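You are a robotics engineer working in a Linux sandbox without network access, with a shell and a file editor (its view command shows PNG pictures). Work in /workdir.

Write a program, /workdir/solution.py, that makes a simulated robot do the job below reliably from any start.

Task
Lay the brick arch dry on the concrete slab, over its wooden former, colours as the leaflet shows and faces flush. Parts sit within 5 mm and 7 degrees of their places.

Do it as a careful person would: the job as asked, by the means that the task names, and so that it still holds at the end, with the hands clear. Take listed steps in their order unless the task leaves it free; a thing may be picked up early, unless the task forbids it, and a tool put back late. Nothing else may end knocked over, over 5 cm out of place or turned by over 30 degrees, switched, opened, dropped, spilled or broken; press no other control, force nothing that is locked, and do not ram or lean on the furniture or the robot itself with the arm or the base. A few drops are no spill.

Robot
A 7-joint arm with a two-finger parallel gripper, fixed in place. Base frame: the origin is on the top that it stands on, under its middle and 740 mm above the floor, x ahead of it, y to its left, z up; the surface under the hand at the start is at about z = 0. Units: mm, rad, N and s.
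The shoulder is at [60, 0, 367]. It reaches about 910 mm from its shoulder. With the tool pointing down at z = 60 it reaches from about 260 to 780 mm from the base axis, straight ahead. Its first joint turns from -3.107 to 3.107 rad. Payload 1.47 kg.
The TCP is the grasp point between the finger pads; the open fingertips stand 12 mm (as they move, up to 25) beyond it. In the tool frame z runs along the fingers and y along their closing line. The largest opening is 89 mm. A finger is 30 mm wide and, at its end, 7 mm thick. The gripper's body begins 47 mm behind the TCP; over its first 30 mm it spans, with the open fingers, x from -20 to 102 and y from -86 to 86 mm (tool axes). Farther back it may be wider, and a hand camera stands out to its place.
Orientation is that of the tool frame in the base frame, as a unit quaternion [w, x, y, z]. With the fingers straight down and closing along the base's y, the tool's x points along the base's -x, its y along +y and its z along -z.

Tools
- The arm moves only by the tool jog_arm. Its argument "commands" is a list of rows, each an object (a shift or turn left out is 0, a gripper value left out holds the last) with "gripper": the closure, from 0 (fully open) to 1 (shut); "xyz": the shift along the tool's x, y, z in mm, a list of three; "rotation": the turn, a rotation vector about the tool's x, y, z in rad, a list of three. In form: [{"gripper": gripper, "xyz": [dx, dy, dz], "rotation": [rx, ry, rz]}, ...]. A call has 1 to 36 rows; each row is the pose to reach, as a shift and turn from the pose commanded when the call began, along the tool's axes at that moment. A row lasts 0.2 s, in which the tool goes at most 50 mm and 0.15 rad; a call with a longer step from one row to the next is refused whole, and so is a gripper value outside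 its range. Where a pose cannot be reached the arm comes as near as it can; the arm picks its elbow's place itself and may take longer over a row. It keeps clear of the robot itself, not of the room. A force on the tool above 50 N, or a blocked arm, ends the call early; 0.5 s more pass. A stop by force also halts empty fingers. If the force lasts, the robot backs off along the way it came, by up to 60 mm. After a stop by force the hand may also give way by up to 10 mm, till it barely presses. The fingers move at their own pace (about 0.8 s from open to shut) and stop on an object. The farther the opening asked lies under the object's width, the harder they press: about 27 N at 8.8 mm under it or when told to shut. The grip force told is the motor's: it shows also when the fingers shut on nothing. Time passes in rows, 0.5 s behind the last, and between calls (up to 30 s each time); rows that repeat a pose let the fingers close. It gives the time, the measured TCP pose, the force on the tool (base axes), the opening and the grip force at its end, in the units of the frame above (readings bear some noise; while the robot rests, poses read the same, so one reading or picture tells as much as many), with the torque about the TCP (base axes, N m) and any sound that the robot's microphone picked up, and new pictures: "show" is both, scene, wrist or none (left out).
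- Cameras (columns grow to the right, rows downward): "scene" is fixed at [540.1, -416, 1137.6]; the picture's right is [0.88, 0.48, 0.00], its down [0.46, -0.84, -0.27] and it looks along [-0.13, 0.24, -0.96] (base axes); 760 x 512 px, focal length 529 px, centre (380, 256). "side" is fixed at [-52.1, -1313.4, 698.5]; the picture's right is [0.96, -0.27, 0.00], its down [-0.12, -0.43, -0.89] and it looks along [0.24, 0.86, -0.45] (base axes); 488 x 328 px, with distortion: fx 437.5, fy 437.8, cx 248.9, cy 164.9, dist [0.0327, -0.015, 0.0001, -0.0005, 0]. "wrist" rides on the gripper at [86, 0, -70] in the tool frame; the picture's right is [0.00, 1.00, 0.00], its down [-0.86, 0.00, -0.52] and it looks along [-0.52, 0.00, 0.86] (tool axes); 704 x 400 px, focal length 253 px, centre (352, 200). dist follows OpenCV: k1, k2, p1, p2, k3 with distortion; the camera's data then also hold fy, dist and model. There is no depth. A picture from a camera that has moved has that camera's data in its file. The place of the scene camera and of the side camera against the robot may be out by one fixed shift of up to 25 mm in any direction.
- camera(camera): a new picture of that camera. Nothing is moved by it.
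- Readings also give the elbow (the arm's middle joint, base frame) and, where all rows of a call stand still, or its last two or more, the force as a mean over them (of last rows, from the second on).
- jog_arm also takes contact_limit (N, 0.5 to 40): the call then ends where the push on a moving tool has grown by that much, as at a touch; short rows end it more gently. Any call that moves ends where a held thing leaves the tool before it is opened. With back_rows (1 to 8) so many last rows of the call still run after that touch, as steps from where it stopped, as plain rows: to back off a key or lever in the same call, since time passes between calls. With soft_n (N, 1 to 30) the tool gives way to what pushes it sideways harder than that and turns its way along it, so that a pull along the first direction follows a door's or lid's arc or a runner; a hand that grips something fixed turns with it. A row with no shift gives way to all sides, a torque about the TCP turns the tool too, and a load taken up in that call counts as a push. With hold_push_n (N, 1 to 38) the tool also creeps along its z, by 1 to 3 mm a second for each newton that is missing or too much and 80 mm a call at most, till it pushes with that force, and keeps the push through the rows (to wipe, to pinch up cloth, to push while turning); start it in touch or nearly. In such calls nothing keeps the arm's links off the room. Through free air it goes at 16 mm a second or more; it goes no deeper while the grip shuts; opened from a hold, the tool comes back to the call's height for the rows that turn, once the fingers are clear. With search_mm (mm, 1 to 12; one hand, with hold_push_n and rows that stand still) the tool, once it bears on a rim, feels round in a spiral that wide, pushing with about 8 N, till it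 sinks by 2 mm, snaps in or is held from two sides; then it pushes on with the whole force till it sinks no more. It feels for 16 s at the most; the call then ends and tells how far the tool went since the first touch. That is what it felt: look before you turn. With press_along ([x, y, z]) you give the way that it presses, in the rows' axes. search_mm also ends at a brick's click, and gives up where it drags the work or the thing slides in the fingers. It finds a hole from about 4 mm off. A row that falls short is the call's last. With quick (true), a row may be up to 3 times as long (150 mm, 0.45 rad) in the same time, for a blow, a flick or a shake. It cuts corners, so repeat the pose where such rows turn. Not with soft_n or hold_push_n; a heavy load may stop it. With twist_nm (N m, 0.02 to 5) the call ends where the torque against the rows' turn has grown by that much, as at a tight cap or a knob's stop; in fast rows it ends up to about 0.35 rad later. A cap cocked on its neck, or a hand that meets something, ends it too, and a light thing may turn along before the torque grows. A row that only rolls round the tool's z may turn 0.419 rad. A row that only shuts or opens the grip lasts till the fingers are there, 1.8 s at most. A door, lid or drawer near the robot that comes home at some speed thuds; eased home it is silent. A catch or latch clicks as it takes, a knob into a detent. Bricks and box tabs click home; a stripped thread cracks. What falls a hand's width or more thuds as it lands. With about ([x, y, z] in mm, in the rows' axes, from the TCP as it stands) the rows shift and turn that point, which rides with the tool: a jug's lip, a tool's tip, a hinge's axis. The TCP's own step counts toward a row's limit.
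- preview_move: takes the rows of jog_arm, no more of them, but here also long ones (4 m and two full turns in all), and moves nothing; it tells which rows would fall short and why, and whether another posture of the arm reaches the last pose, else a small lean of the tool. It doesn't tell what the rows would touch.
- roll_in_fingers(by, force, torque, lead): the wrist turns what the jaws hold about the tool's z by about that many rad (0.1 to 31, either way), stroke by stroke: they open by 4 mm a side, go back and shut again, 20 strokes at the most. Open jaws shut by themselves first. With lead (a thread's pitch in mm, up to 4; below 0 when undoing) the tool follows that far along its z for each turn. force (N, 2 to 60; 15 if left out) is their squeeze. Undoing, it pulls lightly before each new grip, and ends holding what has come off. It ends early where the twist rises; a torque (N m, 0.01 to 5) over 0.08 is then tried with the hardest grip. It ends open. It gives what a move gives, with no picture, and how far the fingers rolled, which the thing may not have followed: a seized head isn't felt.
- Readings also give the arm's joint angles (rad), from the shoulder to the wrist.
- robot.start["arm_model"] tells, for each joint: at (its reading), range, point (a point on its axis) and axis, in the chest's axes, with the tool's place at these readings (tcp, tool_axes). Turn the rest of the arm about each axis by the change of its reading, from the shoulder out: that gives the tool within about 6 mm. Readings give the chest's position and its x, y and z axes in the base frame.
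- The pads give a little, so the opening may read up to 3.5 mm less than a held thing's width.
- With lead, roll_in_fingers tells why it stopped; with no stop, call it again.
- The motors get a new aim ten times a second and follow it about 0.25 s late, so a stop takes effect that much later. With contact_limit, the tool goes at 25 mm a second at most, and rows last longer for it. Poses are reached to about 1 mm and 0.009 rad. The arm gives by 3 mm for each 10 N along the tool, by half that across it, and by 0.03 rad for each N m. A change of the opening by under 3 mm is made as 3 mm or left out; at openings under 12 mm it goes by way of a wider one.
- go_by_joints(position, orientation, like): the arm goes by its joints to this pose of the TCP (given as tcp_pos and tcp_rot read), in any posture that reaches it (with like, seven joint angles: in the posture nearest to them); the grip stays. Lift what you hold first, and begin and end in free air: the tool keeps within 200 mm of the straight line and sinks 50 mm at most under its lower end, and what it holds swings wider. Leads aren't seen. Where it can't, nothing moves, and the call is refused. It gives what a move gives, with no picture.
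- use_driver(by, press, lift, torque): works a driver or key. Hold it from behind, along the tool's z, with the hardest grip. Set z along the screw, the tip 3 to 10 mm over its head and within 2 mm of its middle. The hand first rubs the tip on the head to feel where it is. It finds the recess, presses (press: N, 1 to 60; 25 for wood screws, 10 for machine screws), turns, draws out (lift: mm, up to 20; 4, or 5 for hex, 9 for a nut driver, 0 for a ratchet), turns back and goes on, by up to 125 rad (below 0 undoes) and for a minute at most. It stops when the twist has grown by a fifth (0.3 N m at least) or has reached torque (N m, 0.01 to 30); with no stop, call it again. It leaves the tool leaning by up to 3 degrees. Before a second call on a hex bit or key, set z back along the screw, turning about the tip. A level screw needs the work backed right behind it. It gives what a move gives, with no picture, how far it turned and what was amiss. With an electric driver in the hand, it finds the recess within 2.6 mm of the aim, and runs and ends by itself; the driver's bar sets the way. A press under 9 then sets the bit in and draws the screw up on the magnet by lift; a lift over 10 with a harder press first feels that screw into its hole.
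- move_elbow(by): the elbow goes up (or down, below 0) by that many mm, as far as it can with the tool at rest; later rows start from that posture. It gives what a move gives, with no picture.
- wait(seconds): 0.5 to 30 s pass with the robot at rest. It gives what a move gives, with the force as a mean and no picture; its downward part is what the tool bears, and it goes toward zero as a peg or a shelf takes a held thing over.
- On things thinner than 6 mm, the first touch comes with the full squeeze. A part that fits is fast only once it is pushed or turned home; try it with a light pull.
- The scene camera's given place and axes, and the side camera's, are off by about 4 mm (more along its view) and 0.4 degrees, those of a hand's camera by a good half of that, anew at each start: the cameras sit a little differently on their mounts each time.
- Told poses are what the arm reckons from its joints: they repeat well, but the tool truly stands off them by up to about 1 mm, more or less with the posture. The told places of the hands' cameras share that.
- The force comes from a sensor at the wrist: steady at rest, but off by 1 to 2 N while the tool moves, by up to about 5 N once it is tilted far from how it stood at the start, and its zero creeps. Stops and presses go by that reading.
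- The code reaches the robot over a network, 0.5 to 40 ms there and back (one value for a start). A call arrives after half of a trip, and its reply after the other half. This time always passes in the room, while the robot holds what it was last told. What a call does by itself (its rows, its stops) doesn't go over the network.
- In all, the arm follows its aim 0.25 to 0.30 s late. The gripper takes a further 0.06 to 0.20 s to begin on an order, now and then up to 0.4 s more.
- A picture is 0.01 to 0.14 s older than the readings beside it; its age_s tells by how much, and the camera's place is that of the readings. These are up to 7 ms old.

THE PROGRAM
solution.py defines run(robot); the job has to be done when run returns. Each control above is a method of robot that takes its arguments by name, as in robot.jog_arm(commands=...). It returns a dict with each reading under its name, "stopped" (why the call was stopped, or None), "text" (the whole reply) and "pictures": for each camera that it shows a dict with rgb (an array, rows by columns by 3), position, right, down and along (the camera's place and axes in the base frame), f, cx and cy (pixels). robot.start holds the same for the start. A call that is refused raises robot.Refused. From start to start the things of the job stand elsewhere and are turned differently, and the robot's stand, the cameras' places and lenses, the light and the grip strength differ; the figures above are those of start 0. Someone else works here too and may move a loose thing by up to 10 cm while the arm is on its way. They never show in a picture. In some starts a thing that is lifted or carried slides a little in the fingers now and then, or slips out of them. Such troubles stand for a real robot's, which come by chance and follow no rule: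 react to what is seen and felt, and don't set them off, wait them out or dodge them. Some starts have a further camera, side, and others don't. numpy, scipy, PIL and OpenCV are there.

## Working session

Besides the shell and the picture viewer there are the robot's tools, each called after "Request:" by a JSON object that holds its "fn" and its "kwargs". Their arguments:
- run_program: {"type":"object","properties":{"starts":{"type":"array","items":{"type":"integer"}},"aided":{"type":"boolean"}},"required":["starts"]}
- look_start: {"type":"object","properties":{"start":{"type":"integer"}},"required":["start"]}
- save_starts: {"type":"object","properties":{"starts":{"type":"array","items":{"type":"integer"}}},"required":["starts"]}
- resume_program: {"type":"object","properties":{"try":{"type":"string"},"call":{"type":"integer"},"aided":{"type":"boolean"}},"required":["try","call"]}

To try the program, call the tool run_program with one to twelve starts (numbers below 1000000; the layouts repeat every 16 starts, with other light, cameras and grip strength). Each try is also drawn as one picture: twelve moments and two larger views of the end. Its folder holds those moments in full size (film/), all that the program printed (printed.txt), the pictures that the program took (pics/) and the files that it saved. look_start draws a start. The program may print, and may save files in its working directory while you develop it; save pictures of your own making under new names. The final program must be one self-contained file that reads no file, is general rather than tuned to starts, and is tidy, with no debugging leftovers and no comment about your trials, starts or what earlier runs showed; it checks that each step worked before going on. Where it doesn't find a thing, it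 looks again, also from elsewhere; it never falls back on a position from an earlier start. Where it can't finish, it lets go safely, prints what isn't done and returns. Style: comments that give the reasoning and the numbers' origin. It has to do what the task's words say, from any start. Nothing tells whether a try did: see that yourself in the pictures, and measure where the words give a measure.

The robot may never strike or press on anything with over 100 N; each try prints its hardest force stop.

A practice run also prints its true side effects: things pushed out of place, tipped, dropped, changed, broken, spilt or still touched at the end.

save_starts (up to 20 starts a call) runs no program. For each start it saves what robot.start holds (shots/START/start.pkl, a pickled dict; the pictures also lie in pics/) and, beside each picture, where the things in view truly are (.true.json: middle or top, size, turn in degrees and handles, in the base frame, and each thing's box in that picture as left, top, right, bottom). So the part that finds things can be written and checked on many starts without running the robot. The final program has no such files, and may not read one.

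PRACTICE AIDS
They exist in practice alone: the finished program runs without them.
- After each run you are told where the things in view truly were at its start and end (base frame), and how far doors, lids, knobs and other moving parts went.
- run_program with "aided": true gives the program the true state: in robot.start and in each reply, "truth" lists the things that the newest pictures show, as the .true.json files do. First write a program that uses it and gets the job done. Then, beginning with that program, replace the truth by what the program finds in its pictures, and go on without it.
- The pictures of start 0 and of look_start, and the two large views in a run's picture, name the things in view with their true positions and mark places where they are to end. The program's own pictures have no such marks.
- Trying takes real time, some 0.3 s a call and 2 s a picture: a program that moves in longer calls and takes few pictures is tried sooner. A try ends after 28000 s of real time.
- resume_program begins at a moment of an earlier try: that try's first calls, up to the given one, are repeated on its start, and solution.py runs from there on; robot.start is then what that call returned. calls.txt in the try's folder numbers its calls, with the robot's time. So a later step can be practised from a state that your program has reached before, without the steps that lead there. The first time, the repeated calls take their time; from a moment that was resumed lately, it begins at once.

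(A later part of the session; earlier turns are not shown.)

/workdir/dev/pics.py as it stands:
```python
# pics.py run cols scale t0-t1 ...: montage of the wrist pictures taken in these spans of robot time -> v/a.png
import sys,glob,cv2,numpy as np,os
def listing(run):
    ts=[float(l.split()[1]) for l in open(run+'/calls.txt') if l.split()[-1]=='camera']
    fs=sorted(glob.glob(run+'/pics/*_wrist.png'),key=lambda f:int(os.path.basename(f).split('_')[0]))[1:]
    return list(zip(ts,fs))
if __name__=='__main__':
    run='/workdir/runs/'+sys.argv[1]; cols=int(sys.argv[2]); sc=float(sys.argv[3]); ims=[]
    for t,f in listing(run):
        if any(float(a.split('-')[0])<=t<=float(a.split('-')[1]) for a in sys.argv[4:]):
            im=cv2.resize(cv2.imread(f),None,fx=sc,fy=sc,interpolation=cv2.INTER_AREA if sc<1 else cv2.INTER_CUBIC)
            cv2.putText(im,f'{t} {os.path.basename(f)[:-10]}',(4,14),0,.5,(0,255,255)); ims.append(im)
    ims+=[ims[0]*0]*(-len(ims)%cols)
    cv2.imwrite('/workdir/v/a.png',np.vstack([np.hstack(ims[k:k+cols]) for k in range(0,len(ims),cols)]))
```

```bash
cd /workdir; cat src/p7_work.py
```

```text
# ---------------------------------------------------------------------------------------------
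# Building
# ---------------------------------------------------------------------------------------------

class Mason:
    """Brings the parts to their seats one by one, and puts right what goes wrong on the way.

    In motion the force reads 1 to 2 N off, so 4 N is the lightest touch that can be felt for at a
    crawl, and 6 to 8 N at the 25 mm/s of a guarded move. Opening by 14 mm frees both pads.
    """

    def __init__(self, arm, site):
        self.arm, self.site = arm, site
        self.barred = []        # poses of the tool at which taking or laying has just failed
        self.shunned = []       # places on the table where the held part could not be set down
        self.width = 0.0        # of what is held
        self.stuck = False      # whether all has been looked at again since the last good move

    def laid(self):
        """For each seat, the part that sits well in it and on well laid ones; else None."""
        parts = []
        for k, seat in enumerate(self.site.seats):
            below = parts[-2:] if seat.kind is KEYSTONE else parts[max(k - 2, 0):][:1]
            parts.append(self.site.filling(seat) if all(below) else None)
        return parts

    def build(self):
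        """Do whatever is most pressing, till a last look all round shows the arch whole."""
        site = self.site
        searches, lost, checked = 0, 0, False
        for _ in range(110):        # some 20 moves lay the arch; the rest is for mishaps
            if _time.time() > T0 + 4500: raise Trouble('DEV time limit')  #DEV
            laid = self.laid()
            seat = None if all(laid) else site.seats[laid.index(None)]
            lacking = seat and not any(seat.suits(p) and p not in laid for p in site.parts)
            if site.held:
                self.unload()
            elif site.arch_in_doubt or not (seat or checked):
                self.arm.set_opening(FULL_OPENING)
                site.inspect_arch()
                checked = True
            elif not seat:
                return
            elif len(site.missing()) > lost or lacking:
                searches = searches + 1 if len(site.missing()) <= lost else 0
                if searches > 2:
                    raise Trouble(f"a {seat} is nowhere to be seen")
                self.arm.set_opening(FULL_OPENING)
                site.recover(self.arm.tool[:3, 3], searches * 10 * DEG)
                lost = len(site.missing())
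            else:
                checked, lost = False, len(site.missing())
                self.work_toward(seat, laid)
        raise Trouble("too many attempts have failed")

    def work_toward(self, seat, laid):
        """Make one move. If none is left, try the failed grasps again, then look at all afresh."""
        try:
            part, (_, grasp, goal) = self.choose(seat, laid)
        except Trouble:
            if self.barred:
                return self.barred.clear()
            if self.stuck:
                raise
            print("No move is left, so all is looked at again.")
            self.stuck = True
            self.arm.set_opening(FULL_OPENING)
            return self.site.survey_again()
        log('MOVE', sum(map(bool, self.laid())), str(part), part.centre, '->', goal.centre, 'cost', _, 'w', grasp.width, 'lean', round(np.arccos(-.99999 * (part.T @ grasp.T)[2, 2]) / DEG), round(np.arccos(-.99999 * (goal.T @ grasp.T)[2, 2]) / DEG), 'real', _time.time() % 10000)  #DEV
        dump(self.site, f'state{self.arm.time:.0f}.pkl')  #DEV
        if self.has_way(part, grasp, goal) and self.pick(part, grasp):
            if self.put(goal):
                self.barred, self.stuck = [], False
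            elif self.site.held:    # another grip gives another posture and another view there
                self.barred.append(goal.T @ grasp.T)

    def choose(self, seat, laid):
        """The next part to move, with its grasp and where it goes."""
        site = self.site
        things = site.obstacles
        spare = [part for part in site.parts if part not in laid]
        empty = [s for s, part in zip(site.seats, laid) if not part]
        astray = [part for part in spare
                  if min(s.distance(place(part.T, part.kind.skin)).min() for s in empty) < 4]

        def first(parts, plan):
            return next(((part, move) for part in parts if (move := plan(part))), None)

        def places(part, shunned=()):
            return resting_places(part, [*things, *shunned], site.table, part.kind.stances)

        def aside(part, shunned=()):
            here = part.at(part.T)      # a new place has to be clear of the old one
            return any_move(part, places(part, [here, *shunned]), things, self.barred)

        def turn(part):
            return move_to_turn(part, seat, things, site.table, self.barred)

        def make_room(parts, seats, limit=np.inf):
            blockers, hands = self.in_the_way(parts, seats, spare, limit)
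            return first(blockers, lambda part: aside(part, hands))

        def take_down(part):
            """If the arch alone shuts the part in: its near side, then the far one, the former."""
            arch = list(filter(None, laid))
            bare = [thing for thing in things if thing not in site.parts]
            if (not arch or any_move(part, places(part), bare + arch, ())
                    or not any_move(part, places(part), bare, ())):
                return None
            near = [brick for brick in arch[1:] if site.same_side(brick, part)]
            return first((near or arch)[-1:], aside)

        # What lies where the arch is to be goes first, from the top down.
        if astray:
            choice = first(sorted(astray, key=lambda part: -part.centre[2]), aside)
            for part in astray:
                choice = choice or make_room([part], places(part))
            if not choice:
                raise Trouble(f"a {astray[0]} lies in the way and cannot be taken")
            return choice
        # So does what the finished arch would shut in; far out, it may bar the forearm's way.
        finished = [site.wall, *site.fixtures, *site.seats]
        cornered = [part for part in spare if not can_take(part, finished)]
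        choice = first(cornered, lambda part: best_move(
            part, [seat] * seat.suits(part), things, self.barred, EASY) or aside(part))
        for part in cornered:
            choice = choice or make_room([part], places(part)) or take_down(part)
        if choice:
            return choice

        suited = [part for part in spare if seat.suits(part)]
        best, cost = None, np.inf
        for near in (True, False):
            # From the far side a part is carried over the whole arch, so it must be much easier.
            limit = cost - 0.8 * (cost < EASY)
            for part in suited:
                if site.same_side(part, seat) == near and (
                        move := best_move(part, [seat], things, self.barred, min(cost, limit))):
                    best, cost = (part, move), move[0]
        if cost < EASY:
            return best
        choice = make_room(suited, [seat], EASY) or first(
            suited, lambda part: move_to_regrip(part, seat, things, site.table, self.barred))
        if choice and choice[1][0] + 0.3 < cost:
            return choice
        choice = best or make_room(suited, [seat])
        for part in suited:
            choice = (choice or make_room([part], places(part)) or first([part], turn)
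                      or first([part], aside))
        if not choice:
            raise Trouble(f"there is no way to bring a {seat}")
        return choice

    def in_the_way(self, parts, seats, spare, limit):
        """The loose parts that keep one of these parts from being taken to one of the seats.

        With them come the shapes of the hand that need the room.
        """
        fixed = [thing for thing in self.site.obstacles if thing not in spare]
        for part in parts:
            move = best_move(part, seats, fixed, self.barred, limit)
            if move:
                _, grasp, end = move

                def hinders(other):
                    it = Obstacles([other], table=False)
                    return min(*pick_gap(part, grasp, way_off(part), it, it),
                               *put_gap(end, inverse(grasp.T), grasp.width, it)) < 5

                return ([other for other in spare if other is not part and hinders(other)],
                        [hand_at(T, grasp.opening) for T in (grasp.on(part), end.T @ grasp.T)])
        return [], []

    def has_way(self, part, grasp, seat):
        """Whether there is a way to carry the part from where it is to its seat."""
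        lifted, offer = shifted(grasp.on(part), way_off(part)[-1]), offered(seat) @ grasp.T
        rest = [thing for thing in self.site.obstacles if thing is not part]
        load = part.at(inverse(grasp.T))
        if route(lifted, None, offer, grasp.width, load, rest, self.site.table):
            return True
        log('  no way')  #DEV
        self.barred.append(grasp.on(part))
        return False

    def pick(self, part, grasp):
        """Look at the part from just above, grip it and lift it; False if it is not held."""
        arm, site = self.arm, self.site
        arm.set_opening(grasp.opening)
        tool = grasp.on(part)
        self.barred.append(tool)        # till the move has succeeded
        if not site.go_to(tool @ pose(-Z * HOVER), [tool, shifted(tool, way_off(part)[-1])]):
            return self.back_away()
        site.remeasure(part, site.look())
        rest = [thing for thing in site.obstacles if thing is not part]
        gaps = pick_gap(part, grasp, way_off(part), Obstacles(rest), Obstacles([*rest, part]))
        if part not in site.parts or least(gaps, 1.5) < 0:
            return False
        tool = grasp.on(part)
        if not (arm.line(tool @ pose(-Z * (HOVER - 15))) and arm.line(tool, contact_limit=8)):
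            return self.back_away()
        arm.grip(grasp.width - 14)      # 9 mm under the width gives the full squeeze
        if grasp.skew: log('  SKEW', grasp.skew / DEG, grasp.width, arm.opening)  #DEV
        # The opening may read up to 3.5 mm under the width.
        if not -5 < arm.opening - grasp.width < 3 + SKEW_WIDENING * abs(grasp.skew):
            arm.grip(grasp.opening)
            return self.back_away()
        self.barred.pop()
        site.parts.remove(part)
        if site.on_slab(part):
            print(f"The {part} is taken off the slab.")
            site.arch_in_doubt = True       # what lay under it may have shifted too
        site.held = part.at(inverse(arm.tool) @ grasp.squared(part, arm.opening))
        self.width, self.shunned = arm.opening, []
        for shift in way_off(part):
            if not arm.line(shifted(tool, shift), 15):
                break
        return self.still_holding()

    def back_away(self):
        """Something was not where it was thought to be: get clear and look again."""
        log('  MISHAP', self.arm.stopped)  #DEV
        print("A grasp has come to nothing.")
        self.site.arch_in_doubt |= self.site.floor(self.arm.tool[None, :3, 3])[0] > 0
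        self.site.withdraw()
        self.site.update(self.site.look())
        return False

    def still_holding(self):
        """When the part has slipped out, the fingers close to the opening that was asked for."""
        site = self.site
        if "left" in (self.arm.stopped or "") or "held" in (self.arm.stopped or ""):
            self.arm.follow([self.arm.aim])
        if site.held and self.arm.opening < self.arm.wanted + 5:
            log('  DROPPED', site.in_hand.centre)  #DEV
            print(f"The {site.held} has slipped out of the fingers.")
            site.arch_in_doubt |= site.slab.distance(site.in_hand.centre * [1, 1, 0]) < 120
            site.held = None
            site.withdraw()
        return site.held is not None

    def put(self, seat):
        """Set the held part down in a seat and let go; False if that did not come about."""
        arm, site = self.arm, self.site
        in_arch = site.on_slab(seat)
        for _ in range(5):
            offer, end = (T @ inverse(site.held.T) for T in (offered(seat), seat.T))
            arrived = site.go_over(offer, [end, end @ pose(-Z * HOVER)])
            if not (self.still_holding() and arrived):
                return False
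            view = site.look()
            known = site.measure_held(view)
            site.update(view)
            # Well laid neighbours may seem to reach into the seat; they are felt for instead.
            laid, skin = self.laid(), place(seat.T, seat.kind.skin)
            free = all(part.distance(skin).min() > -3.5 for part in site.parts if part not in laid)
            room = least(put_gap(seat, site.held.T, self.width, Obstacles(site.obstacles)), 1)
            if not (free and room > 0) or in_arch and (site.arch_in_doubt or not known):
                log('  cannot put', known, free, room)  #DEV
                return False
            if np.greater(apart(end, seat.T @ inverse(site.held.T)), (6, 5 * DEG)).any():
                continue        # it has slid so far that the way down is another
            outcome = self.lower(seat) if in_arch else self.set_down(seat)
            log('  outcome', outcome)  #DEV
            if outcome == "seated":
                self.let_go(in_arch)
                return True
            if outcome == "dropped":
                return False
            if in_arch and outcome == "blocked":
                print(f"The {site.held} has touched something short of its seat.")
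                site.arch_in_doubt = True
            arm.line(shifted(arm.aim, OFFER * seat.way_out), 10, contact_limit=15)
            if not self.still_holding() or outcome == "blocked":
                return False
        return False

    def lower(self, seat):
        """Bring the held part into its seat, by sight and then by feel; says how that ended."""
        arm, site = self.arm, self.site
        drift = np.eye(4)

        def tool_at(gap):
            return shifted(drift @ seat.T, gap * seat.way_out) @ inverse(site.held.T)

        for gap in (OFFER, 6):
            arrived = arm.line(tool_at(gap), contact_limit=6)
            if not self.still_holding():
                return "dropped"
            if not arrived:
                break
            view, free_force = site.look(), arm.force
            if site.has_slid(view):
                return "slid"
            drift = site.drift(view)
        if not arrived and gap == OFFER:
            return "blocked"
        # The last of the way at 5 mm/s, for the arm stops a quarter of a second late. A part that
        # touches early is riding on a neighbour, and is eased the way that it is pushed. On the
        # flat rims of its sockets the former feels no such push, so it is tried to either side.
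        for aside in (3, -6, 9, -12, 0):
            if apart(arm.tool, tool_at(0))[0] > 3.5:
                arm.line(tool_at(2.5), 2, contact_limit=4)
            if not arm.stopped or apart(arm.tool, tool_at(0))[0] < 3.5:
                arm.line(tool_at(0), 1, contact_limit=4)
            if not self.still_holding():
                return "dropped"
            log('  at', place(inverse(site.slab.T), site.in_hand.centre) - place(inverse(site.slab.T), seat.centre), site.in_hand.error_to(seat.T)[1] / DEG, 'F', arm.force - free_force)  #DEV
            short = apart(arm.tool, tool_at(0))[0]
            if short < 2.8:     # as much as the seat and the pose in the fingers may be off
                return "seated"
            push = np.cross(seat.way_out, np.cross(arm.force - free_force, seat.way_out))
            ease = 0.7 * unit(push) * (np.linalg.norm(push) > 0.5)
            if seat.kind is FORMER and short > 15:
                ease = ease + aside * seat.T[:3, 0]
            drift = shifted(drift, ease)
            freed = shifted(arm.aim, 3 * seat.way_out)
            arm.follow([freed, shifted(freed, ease)])
            if site.has_slid(site.look()):
                return "slid"
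        return "blocked"

    def set_down(self, seat):
        """Lower the held part by feel till it rests on the table; says how that ended.

        However it may sit in the fingers, it touches less than 45 mm before it should.
        """
        arm, site = self.arm, self.site
        end = seat.T @ inverse(site.held.T)
        spare = min(Obstacles(site.obstacles).hand_gap(end, self.width) - 1, 25)
        if all(arm.line(shifted(end, gap * Z), contact_limit=6) for gap in (OFFER, 8)):
            arm.line(shifted(end, -spare * Z), 2, contact_limit=4)
        touched, short = arm.stopped, arm.tool[2, 3] - end[2, 3]
        if not self.still_holding():
            return "dropped"
        log('  set down', short, arm.force, bool(touched))  #DEV
        return "seated" if short < (45 if touched else 3) else "blocked"

    def let_go(self, on_arch):
        """Open, back away and see how the part has come to rest."""
        arm, site = self.arm, self.site
        part, site.held = site.in_hand, None
        site.parts.append(part)
        arm.grip(self.width + 14)
        arm.line(arm.aim @ pose(-Z * HOVER), 20)
        view = site.look()
        site.remeasure(part, view)
        if on_arch:
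            part.T = inverse(site.drift(view)) @ part.T
            site.arch_in_doubt |= part not in self.laid()
            site.queried.clear()
        elif part in site.parts and not site.settled(part):     # it has nothing to lean on there
            site.forget(part)
            site.find_parts([view])
        log('  LAID', [(k, place(inverse(site.slab.T), part.centre) - place(inverse(site.slab.T), s.centre), round(part.error_to(s.T)[1] / DEG, 1)) for k, s in enumerate(site.seats) if part.error_to(s.T)[0] < 15])  #DEV

    def unload(self):
        """Set a part that could not be laid down on a free spot of the table."""
        site = self.site
        if Obstacles(site.obstacles).gap(place(site.in_hand.T, site.held.kind.skin)) < 30:
            site.withdraw()
        if not self.still_holding():
            return
        site.measure_held(site.look())
        others, held = Obstacles(site.obstacles), site.held
        places = [Seat(s.kind, s.colour, s.T @ S, Z) for S in held.kind.symmetries
                  for s in resting_places(site.in_hand, site.obstacles + self.shunned, site.table,
                                          held.kind.stances)]
        for seat in sorted(places, key=lambda seat: (seat.T @ inverse(held.T))[2, 2]):
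            if least(put_gap(seat, held.T, self.width, others)) > 0:
                self.shunned.append(seat)
                self.put(seat)
                return
        raise Trouble(f"there is no place to set the {held} down")

    def give_up(self):
        """Leave nothing in the fingers and the hand clear of the work."""
        arm, site = self.arm, self.site
        with contextlib.suppress(Trouble):
            for _ in range(3):
                if site.held:
                    self.unload()
        if site.held:       # straight down till it rests on something
            arm.line(shifted(arm.aim, -Z * arm.aim[2, 3]), contact_limit=5)
            arm.grip(self.width + 14)
            site.held = None
        if site.wall and Obstacles(site.obstacles).hand_gap(arm.aim, arm.opening) < 40:
            site.withdraw()


def run(robot):
    arm = Arm(robot)
    site = Site(arm)
    mason = Mason(arm, site)
    log('start', _time.time() % 10000)  #DEV
    try:
        site.survey()
        dump(site, 'world.pkl')  #DEV
        mason.build()
        print("The arch is laid.")
    except (Trouble, robot.Refused) as why:
        dump(site, 'last.pkl')  #DEV
        print(f"Stopped: {why}.")
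        with contextlib.suppress(robot.Refused):
            mason.give_up()
        left = [str(seat) for seat, part in zip(site.seats, mason.laid()) if not part]
        print("Not laid:", ", ".join(left) or "nothing, but the last check was not made")
    log('end', _time.time() % 10000, _time.process_time())  #DEV
```

View /workdir/v/a.png

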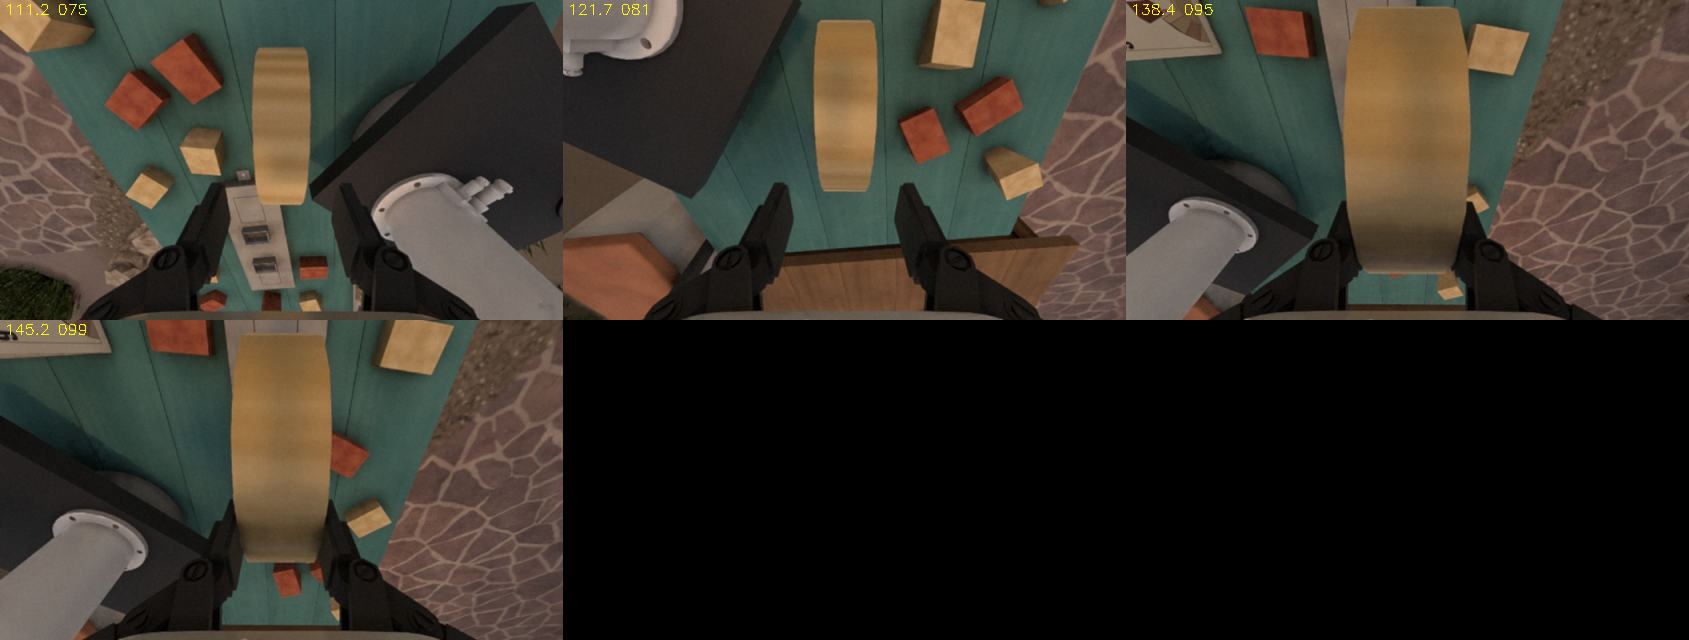

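```bash
cd /workdir; cat src/p6_site.py
```

```text
# ---------------------------------------------------------------------------------------------
# Knowing where everything is
# ---------------------------------------------------------------------------------------------

class Trouble(Exception):
    """The job cannot go on."""


class Site:
    """What is known of the table and of all on it, kept up to date from the wrist camera."""

    def __init__(self, arm):
        self.arm = arm
        self.balance = self.table = self.wall = self.slab = None
        self.correction = np.eye(4)
        self.fixtures = [STAND, COLUMN]
        self.parts = []
        self.seats = arch_seats(np.eye(4))
        self.held = None        # its pose is in the tool frame
        self.arch_in_doubt = False
        self.queried = []       # parts of the arch that have looked wrong since it last grew

    @property
    def in_hand(self):
        return self.held.at(self.arm.tool @ self.held.T)

    @property
    def visible(self):
        return self.fixtures + self.parts + ([self.in_hand] if self.held else [])

    @property
    def obstacles(self):
        return [self.wall] + self.fixtures + self.parts

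    def floor(self, points):
        """The height of the table or the slab under the points."""
        if self.slab is None:
            return np.zeros(len(points))
        local = place(inverse(self.slab.T), points)
        return self.slab.T[2, 3] * (abs(local[:, :2]) < SLAB.corners.max(0)[:2]).all(1)

    def on_slab(self, thing):
        return self.floor(thing.centre[None])[0] > 0

    def same_side(self, a, b):
        """Whether two things lie toward the same end of the slab."""
        return np.prod(place(inverse(self.slab.T), [a.centre, b.centre])[:, 0]) > 0

    def settled(self, thing):
        """The thing set flat on the table; None if it leans or lies on something else."""
        flat = thing.settled()
        distance, angle = thing.error_to(flat.T)
        return flat if distance < 3 and angle < 0.07 else None

    def missing(self):
        """One seat for each part that is known neither on the table nor in the hand."""
        seats = list(self.seats)
        for part in self.parts + [self.held] * bool(self.held):
            taken = next((seat for seat in seats if seat.suits(part)), None)
            seats = [seat for seat in seats if seat is not taken]
        return seats

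    def lacks(self, part):
        return any(seat.suits(part) for seat in self.missing())

    def forget(self, part):
        print(f"The {part} is no longer where it was on the",
              "slab." if self.on_slab(part) else "table.")
        self.parts.remove(part)

    def filling(self, seat):
        """The part that sits well in this seat, if any."""
        return next((part for part in self.parts
                     if seat.suits(part) and (part.error_to(seat.T) < GOOD_FIT).all()), None)

    # Getting about

    def go_over(self, goal, onward=()):
        """Move the hand to above the goal; False unless it can go on there and to the poses after.

        The arm picks its posture as it rises, so the swing is planned anew after each rise.
        """
        arm, cramped = self.arm, False
        if abs(arm.wanted - arm.opening) > 3 and not self.held:
            arm.grip(arm.wanted)
        for _ in range(12):
            way = route(arm.aim, arm.joints, goal, arm.opening, self.held, self.obstacles,
                        self.table)
            if way and way[0] is arm.aim:
                return (all(arm.swing(joints) for joints in way[1])
                        and (not onward or arm.can_follow([goal, *onward])))
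            if cramped and not way or way and not arm.line(way[0], 40):
                break
            if not way:
                cramped = True
                self.withdraw()
        log('  NO ROUTE', goal[:3, 3])  #DEV
        return False

    def go_to(self, goal, onward=()):
        return self.go_over(goal, onward) and self.arm.line(goal, 40)

    def withdraw(self):
        """Get the hand out of a tight place, gently and by the roomiest way."""
        arm, obstacles = self.arm, Obstacles(self.obstacles)
        back = -arm.aim[:3, 2]
        ways = [unit(Z + share * back) for share in (0, 0.5, 1, 3, 100)]

        def room(way):
            tools = [shifted(arm.aim, way * distance) for distance in (8, 20, 35, 60)]
            gaps = [obstacles.hand_gap(T, arm.opening) for T in tools]
            if self.held:
                gaps += [obstacles.gap(place(T @ self.held.T, self.held.kind.skin)) for T in tools]
            return np.minimum(gaps, 10).sum() + 5 * way[2]

        arm.line(shifted(arm.aim, 60 * max(ways, key=room)), contact_limit=20)

    # Taking pictures

    def views_of(self, pictures):
        return [View(p, self.balance, self.correction, p["opening"]) for p in pictures]

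    def look(self):
        return self.views_of([self.arm.picture()])[0]

    def pictures_from(self, poses):
        """Pictures from those poses that are in reach and well clear; failing all, from here."""
        obstacles = Obstacles(self.obstacles)
        return [self.arm.picture() for T in poses
                if min(obstacles.hand_gap(T, FULL_OPENING), obstacles.arm_gap(T)) > 25
                and self.go_to(T)] or [self.arm.picture()]

    def tour(self, offset=0.0):
        """Pictures of the whole table: a near ring looking inward, a far ring looking down.

        From 480 mm the hand passes above the leaflet, and a brick is still some 30 pixels wide.
        """
        poses = []
        for radius, lean in ((270, 0.15), (610, 0.5)):
            ring = [aimed_at(place(pose(SHOULDER * [1, 1, 0], Z * b), X * radius), 480, b, lean)
                    for b in np.arange(120, -121, -5) * DEG + offset]
            ring = [T for T in ring if self.wall.distance(T[:3, 3]) > 150
                    and inside_table(self.table, T[:3, 3]) > -30]
            poses = poses[::-1] + thinned(ring, len(ring) // 6 + 2)
        return self.pictures_from(poses)

    def round_about(self, point, height, slants=None):
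        """Pictures of one spot with the TCP that high, at these headings and leans of the hand.

        If none are given: from both sides and from beyond it, as seen from the robot.
        """
        bearing = np.arctan2(point[1], point[0] - SHOULDER[0])
        slants = slants or [(bearing + heading, lean) for heading, lean in (
            (1.5, 0.05), (1.5, 0.8), (0, 0.05), (0, 0.7), (-1.5, 0.8), (-1.5, 0.05))]
        trials = [[aimed_at(point, d, *slant) for d in range(200, 900, 10)] for slant in slants]
        return self.pictures_from([next(T for T in poses if T[2, 3] > height) for poses in trials])

    # Finding things

    def find_table(self, pictures, views_of):
        hues_seen = [hue for hue in (table_hue(picture["rgb"]) for picture in pictures) if hue]
        if not hues_seen:
            raise Trouble("the table is not to be seen")
        self.balance = np.median(hues_seen, 0)
        views = views_of(pictures)
        self.table = table_outline(views)
        self.wall = wall_behind(self.table)
        return views

    def survey(self):
        """Find the leaflet and the slab, fit the camera's mount to the slab, find the parts."""
        self.find_table([self.arm.robot.start["pictures"]["scene"]],
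                        lambda pictures: [View(pictures[0], self.balance)])
        # Until all is known the hand stays well above the leaflet's top, the highest thing here.
        up, upright = raised(self.arm.aim, 370)
        if self.arm.line(up) and upright is not None:
            self.arm.swing(upright)
        pictures = []
        for offset in (0, 12 * DEG, -12 * DEG):
            pictures += self.tour(offset)
            views = self.find_table(pictures, self.views_of)
            leaflet = search(views, self.fixtures, self.table, [LEAFLET], GREY, self.floor,
                             [GREY, BEIGE, RED])
            slab = search(views, self.fixtures + leaflet, self.table, [SLAB], GREY, self.floor)
            if slab and leaflet:
                break
        else:
            raise Trouble("the slab and the leaflet were not both found")
        slab, leaflet = slab[0], leaflet[0]
        self.fixtures += [leaflet, slab]
        views += self.views_of(self.round_about(slab.centre, 310))
        slab.T = fit_lengthwise(slab, X, views, [leaflet]).T
        self.correction = calibrate(views, [slab], self.fixtures, self.correction)
        self.slab, self.seats = slab, arch_seats(slab.T)
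        leaflet.T = fit_lengthwise(leaflet, Y, views, [slab]).T
        log('slab', slab.T[:3, 3], turn_of(slab.T), 'mount', self.correction[:3, 3], turn_of(self.correction) * 1000, len(views), 'leaflet', leaflet.centre, edge_match(leaflet, views, [slab]))  #DEV
        self.find_parts(views)

    def find_parts(self, views, near=None):
        """Search pictures for the missing parts; near a given spot also for ones that lean.

        The former, which is the first sort, is too large to be made out in one close picture.
        """
        def wanted():
            return [seat.kind for seat in self.missing()
                    if seat.colour == colour and seat.kind in family]

        def add(kinds):
            self.parts += search(views, self.visible, self.table,
                                 [kind for kind in family if kind in kinds], colour, self.floor,
                                 most=len(kinds))

        for colour, family in SORTS[len(views) == 1:]:
            if wanted():
                add(wanted())
            for kind in family:     # one too many of a kind was taken for the wrong one
                alike, seats = ([t for t in things if t.kind is kind and t.colour == colour]
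                                for things in (self.parts, self.seats))
                if wanted() and len(alike) > len(seats):
                    self.parts.remove(min(alike, key=lambda p: edge_match(p, views, self.visible)))
                    add(wanted()[:1])
            for kind in wanted() if near is not None else []:
                self.parts += search_anyhow(views, self.visible, self.table, [kind], colour, near)
        log('found', len(self.parts), 'missing', *map(str, self.missing()))  #DEV

    def refit(self, part, views, guesses=()):
        """The part as the pictures show it near its known pose, and how well that matches."""
        flat = self.settled(part)
        others = [thing for thing in (*self.visible, *guesses) if thing is not part]
        restraint = UNTURNED if part.kind is FORMER and len(views) == 1 else 1

        def fit_from(T):
            spread, axes = ((NEAR_FLAT, None) if flat else
                            (NEARBY * restraint, T @ pose(part.kind.centre)))
            fitted = fit_edges(part.at(T), views, others, spread, axes, reaches=(5, 3, 2, 1.5, 1))
            return fitted, merit(fitted, views, others)

        start = (flat or part).T
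        fitted, match = fit_from(start)
        if match < 0.75:        # it may have been knocked farther than one fit reaches
            nudges = itertools.product((-8, 0, 8), (-8, 0, 8), (-0.2, 0, 0.2))
            centred = shifted(start, -part.centre)
            trials = [fit_from(pose(part.centre + (x, y, 0), Z * turn) @ centred)
                      for x, y, turn in nudges]
            best = max(trials, key=lambda trial: trial[1])
            fitted, match = best if best[1] > match + 0.1 else (fitted, match)
        log('  refit', str(part), fitted.centre, 'moved', fitted.centre - part.centre, fitted.error_to(part.T)[1] / DEG, 'match', match, bool(flat))  #DEV
        return fitted, match

    def remeasure(self, part, view):
        """Take a part's pose from a close picture; if it does not show there, forget it."""
        seen, match = self.refit(part, [view])
        part.T = seen.T
        if match < 0.6:
            self.forget(part)
            self.arch_in_doubt |= self.on_slab(part)
            if not self.on_slab(part):
                self.find_parts([view])
        self.update(view)

    def review(self, views):
        """Forget the loose parts where the pictures show bare table; doubt the arch likewise."""
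        for part in list(self.parts):
            share = colour_shares(part, views, self.visible)
            wrong = share @ wrongness([part.colour])
            if self.on_slab(part) and wrong > 0.5 and part not in self.queried:
                log('  doubt', str(part), part.centre, share)  #DEV
                self.queried.append(part)
                self.arch_in_doubt = True
            elif not self.on_slab(part) and share[TABLE] > 0.15:
                log('  gone', str(part), part.centre, share)  #DEV
                self.forget(part)

    def update(self, view):
        """Take in what one picture shows to have moved."""
        count = len(self.parts)
        self.review([view])
        if len(self.parts) < count:
            self.find_parts([view])

    def inspect_arch(self):
        """Measure all that stands on the slab anew, from its far face, its ends and above."""
        face = self.slab.T[:3, 1] * np.sign(self.slab.T[:3, 1] @ (self.slab.centre - SHOULDER))
        facing = np.arctan2(face[1], face[0])
        slants = [(facing + heading, lean) for heading, lean in (
            (1.3, 0.0), (0.6, -0.3), (0, 0.6), (0, -0.3), (-0.6, -0.3), (-1.3, 0.0))]
        views = self.views_of(self.round_about(place(self.slab.T, Z * 110), 330, slants))
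        self.check_arch(views)

    def check_arch(self, views):
        """Bring what is known of the parts on the slab in line with these pictures.

        A part that is there but not known makes those behind it look wrong. So the missing ones
        are sought first, and none is given up before all have been judged.
        """
        for view in views:
            view.camera = inverse(self.drift(view)) @ view.camera
        self.find_at_arch(views)
        verdicts = [(part, self.judged(part, views)) for part in self.parts if self.on_slab(part)]
        count = len(self.parts)
        for part, seen in verdicts:
            if seen:
                part.T = seen.T
            else:
                self.forget(part)
        self.review(views)
        if len(self.parts) < count:
            self.find_at_arch(views)
        log('  ARCH', [[round(v, 1) for v in min((p.error_to(s.T) / [1, DEG] for p in self.parts if s.suits(p)), key=sum, default=[99])] for s in self.seats])  #DEV
        self.arch_in_doubt = False

    def judged(self, part, views):
        """A part on the slab as the pictures show it; None if they show that it is not there.

        Of a brick in the arch only one face shows, which fixes it poorly. So it is first fitted
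        as if it could only slide on its bed. From this far, shifts under 2 mm may be mere noise.
        """
        others = [thing for thing in self.visible if thing is not part]
        if colour_shares(part, views, others).sum() < 0.7:      # it is hidden
            return part
        spread = ON_BED if part.kind in (STRAIGHT, FORMER) else ON_FLANK
        slid = fit_edges(part, views, others, spread, part.T @ pose(part.kind.centre),
                         reaches=(5, 3, 2, 1.5, 1))
        match = merit(slid, views, others)
        if match < 0.75:
            seen, free_match = self.refit(part, views)
            if free_match > max(match + 0.15, 0.72):
                return seen
        if match > 0.6:
            return slid if (slid.error_to(part.T) > (2, 2 * DEG)).any() else part
        return None

    def find_at_arch(self, views):
        """Search for the missing parts, first in the empty seats, where one may hide another."""
        guesses = [Thing(seat.kind, seat.colour, seat.T) for seat in self.seats
                   if self.lacks(seat) and not overlaps(seat, self.parts)]
        guesses = [guess for guess in guesses
                   if colour_shares(guess, views, self.visible)[guess.colour] > 0.4]
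        for guess in guesses:
            seen, match = self.refit(guess, views, guesses)
            if match > 0.72 and self.lacks(seen) and not overlaps(seen, self.parts):
                self.parts.append(seen)
        if self.missing():
            self.find_parts(views, self.slab.centre)

    def recover(self, near, offset):
        """Look for the missing parts round a spot, and failing that all over the table."""
        near = near * [1, 1, 0]
        for take in (lambda: self.round_about(near, 310), lambda: self.tour(offset)):
            if self.missing():
                views = self.views_of(take())
                self.review(views)
                self.find_parts(views, near)

    def survey_again(self):
        """Trust nothing that is known of the parts: find them afresh in new pictures."""
        views = self.views_of(self.tour())
        loose = [part for part in self.parts if not self.on_slab(part)]
        self.parts = [part for part in self.parts if part not in loose]
        self.find_parts(views)
        for part in loose:
            if self.lacks(part) and not self.settled(part):
                self.recover(part.centre, 0)
        self.arch_in_doubt = True

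    # Measuring at close range

    def drift(self, view):
        """The small shift by which this picture shows the slab and the former off their poses.

        It takes out the arm's own error near the seat. Without a plain sight of both it is nil.
        """
        former = self.filling(self.seats[0])
        guide = Thing(SLAB_WITH_FORMER, GREY, self.slab.T)
        others = [thing for thing in self.visible if thing not in (former, self.slab)]
        fitted = fit_edges(guide, [view], others, DRIFT, reaches=(2.5, 1.5, 1, 1))
        log('  drift', place(inverse(guide.T), fitted.T[:3, 3]), turn_of(inverse(guide.T) @ fitted.T) * 1000, edge_match(fitted, [view], others))  #DEV
        plain = former and edge_match(fitted, [view], others) > 0.8
        return fitted.T @ inverse(guide.T) if plain else np.eye(4)

    def fit_held(self, view):
        """The held part's pose in the tool frame as a picture shows it, and how well it matches."""
        expected, pads = self.held.at(view.tool @ self.held.T), view.tool @ pose(Z * 6)

        def slipped(slips):
            return np.array([pads @ pose([x, 0, z], Y * turn * DEG) @ inverse(pads) @ expected.T
                             for x, z, turn in slips])

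        def fit_from(T, reach, spread=IN_FINGERS):
            part = fit_edges(expected.at(T), [view], self.parts, spread, pads,
                             reaches=(reach, 3, 2, 1.5, 1))
            return merit(part, [view], self.parts), part

        def proof(match, part):
            """A pose that hides most of its edges fits the rest easily, so their number counts."""
            return match * len(view.edges(part, self.parts, 2)[0]) ** 0.5

        # Of the former little but the round crown shows, so it takes more to prove that it turned.
        restraint, margin = (UNTURNED, 0.12) if expected.kind is FORMER else (1, 0.03)
        first, trials = fit_from(expected.T, 6, IN_FINGERS * restraint), []
        if first[0] < 0.92:     # the two edges of a face seen nearly edge-on are easily mixed up
            trials += [fit_from(T, 3) for T in slipped(3 * np.vstack([np.eye(3), -np.eye(3)]))]
        match, near = max([first, *trials], key=lambda trial: trial[0])
        if match < 0.8:         # it lies in deep shade, or it has slid or turned far
            slips = np.mgrid[-24:25:4, -12:45:4, -48:49:6].reshape(3, -1).T     # all over the pads
            poses, to_beat = slipped(slips), proof(match + 0.05, near)
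            scores = Evidence([view], [expected.colour], []).score(expected.kind, poses, 12)
            for turn in (48, 6) * 12:       # the best distinct ones, every other one barely turned
                k = np.where(abs(slips[:, 2]) <= turn, scores, -np.inf).argmax()
                scores[(abs(slips - slips[k]) <= (4, 4, 6)).all(1)] = -np.inf
                trial = fit_from(poses[k], 6)
                if proof(*trial) > to_beat and not overlaps(trial[1], self.parts):
                    trials.append(trial)
        best = max(trials, key=lambda trial: trial[0], default=first)
        match, part = best if best[0] > first[0] + margin else first
        return part.at(inverse(view.tool) @ part.T), match

    def measure_held(self, view):
        """Measure, in free air, how the part sits in the fingers; False if that does not show."""
        held, match = self.fit_held(view)
        log('  held', held.centre - self.held.centre, turn_of(held.T @ inverse(self.held.T)) / DEG, 'match', match)  #DEV
        if match > 0.5:
            self.held = held
        return match > 0.5

    def has_slid(self, view):
        """Whether another pose in the fingers now fits the picture clearly better, or none does.

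        Near the seat the neighbours' edges may mislead a fit, so small changes are not taken up.
        """
        before = merit(self.held.at(view.tool @ self.held.T), [view], self.parts)
        held, match = self.fit_held(view)
        log('  slid?', held.error_to(self.held.T) / [1, DEG], 'match', match, before)  #DEV
        if (held.error_to(self.held.T) > [1.5, 2 * DEG]).any() and match > max(before + 0.12, 0.5):
            self.held = held
            return True
        return max(before, match) < 0.4
```

```bash
cd /workdir; cat dev/t46.py; cat dev/t47.py | head -50; ls runs/036_start1450 runs/036_start1450/pics | head -30; cat runs/036_start1450/pics/095_wrist.json
```

```text
# replay of a FINAL run's measurements from its pictures
import sys,json; sys.path.insert(0,'/workdir/dev'); from t32 import *
from pics import listing
def pic(f,opening):
    d=json.load(open(f[:-4]+'.json')); d={k:np.array(v) if isinstance(v,list) else v for k,v in d.items()}
    return dict(d,rgb=cv2.imread(f)[:,:,::-1].copy(),opening=opening)
def surveyed(run,n_tour,n_round):
    L=listing('/workdir/runs/'+run); site=Site(None); P=[pic(f,88.8) for t,f in L[:n_tour+n_round]]
    views=site.find_table(P[:n_tour],site.views_of)
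    leaflet=search(views,site.fixtures,site.table,[LEAFLET],GREY,site.floor,[GREY,BEIGE,RED])[0]
    slab=search(views,site.fixtures+[leaflet],site.table,[SLAB],GREY,site.floor)[0]
    site.fixtures+=[leaflet,slab]; views+=site.views_of(P[n_tour:]); slab.T=fit_lengthwise(slab,X,views,[leaflet]).T
    site.correction=calibrate(views,[slab],site.fixtures,site.correction); site.slab,site.seats=slab,arch_seats(slab.T)
    at=lambda t,o: site.views_of([pic(min(L,key=lambda p:abs(p[0]-t))[1],o)])[0]
    return site,at
if __name__=='__main__':
    site,at=surveyed('035_start1429',12,5); print('slab',site.slab.T[:3,3],turn_of(site.slab.T))
    S.log=print; k=min((7,8),key=lambda k:site.seats[k].centre[0]); seat=site.seats[k]; print('seat',k,seat.centre)
    site.parts=[Thing(s.kind,s.colour,s.T) for s in site.seats[:9]]
    for dz in (0,1,2):
        part=site.parts[k]; part.T=shifted(seat.T,dz*seat.way_out); v=at(438.9,64); seen,m=site.refit(part,[v]); part.T=inverse(site.drift(v))@seen.T
        print('in seat frame',(inverse(seat.T)@part.T)[:3,3],turn_of(inverse(seat.T)@part.T)/DEG,'error',part.error_to(seat.T)/[1,DEG],'gap to next seat',Obstacles([part]).gap(place(site.seats[k+2].T,WEDGE.skin)))
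# a refused placement: does another grip follow, for each seat?
import sys; sys.path.insert(0,'/workdir/dev'); from t32 import *
site=world(RUNS[int(sys.argv[2])]); m=Mason(None,site)
for _ in range(22):
    laid=m.laid()
    if all(laid): break
    k=laid.index(None); part,(c,g,end)=m.choose(site.seats[k],laid); out=[round(float(c),1)]
    if site.on_slab(end):
        m.barred=[end.T@g.T]
        for _ in range(2):
            try: p2,(c2,g2,e2)=m.choose(site.seats[k],laid)
            except Trouble: out.append('none'); break
            out.append((round(float(c2),1),'seat' if site.on_slab(e2) else 'aside',round(apart(e2.T@g2.T,end.T@g.T)[1]/DEG))); m.barred.append(e2.T@g2.T)
        print(k,*out,flush=True)
    m.barred=[]; part.T=end.T if site.on_slab(end) else part.at(end.T).settled().T
runs/036_start1450:
calls.txt
film
film.png
pics
printed.txt
solution.py

runs/036_start1450/pics:
000_scene.json
000_scene.png
000_side.json
000_side.png
000_wrist.json
000_wrist.png
006_wrist.json
006_wrist.png
010_wrist.json
010_wrist.png
013_wrist.json
013_wrist.png
018_wrist.json
018_wrist.png
023_wrist.json
023_wrist.png
028_wrist.json
028_wrist.png
030_wrist.json
030_wrist.png
033_wrist.json
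{"position": [472.2, -30.3, 329.1], "right": [0.7108, -0.7034, -0.0049], "down": [-0.5983, -0.6082, 0.5218], "along": [-0.37, -0.3679, -0.8531], "f": 252.9, "cx": 352.0, "cy": 200.0, "age_s": 0.098}
```

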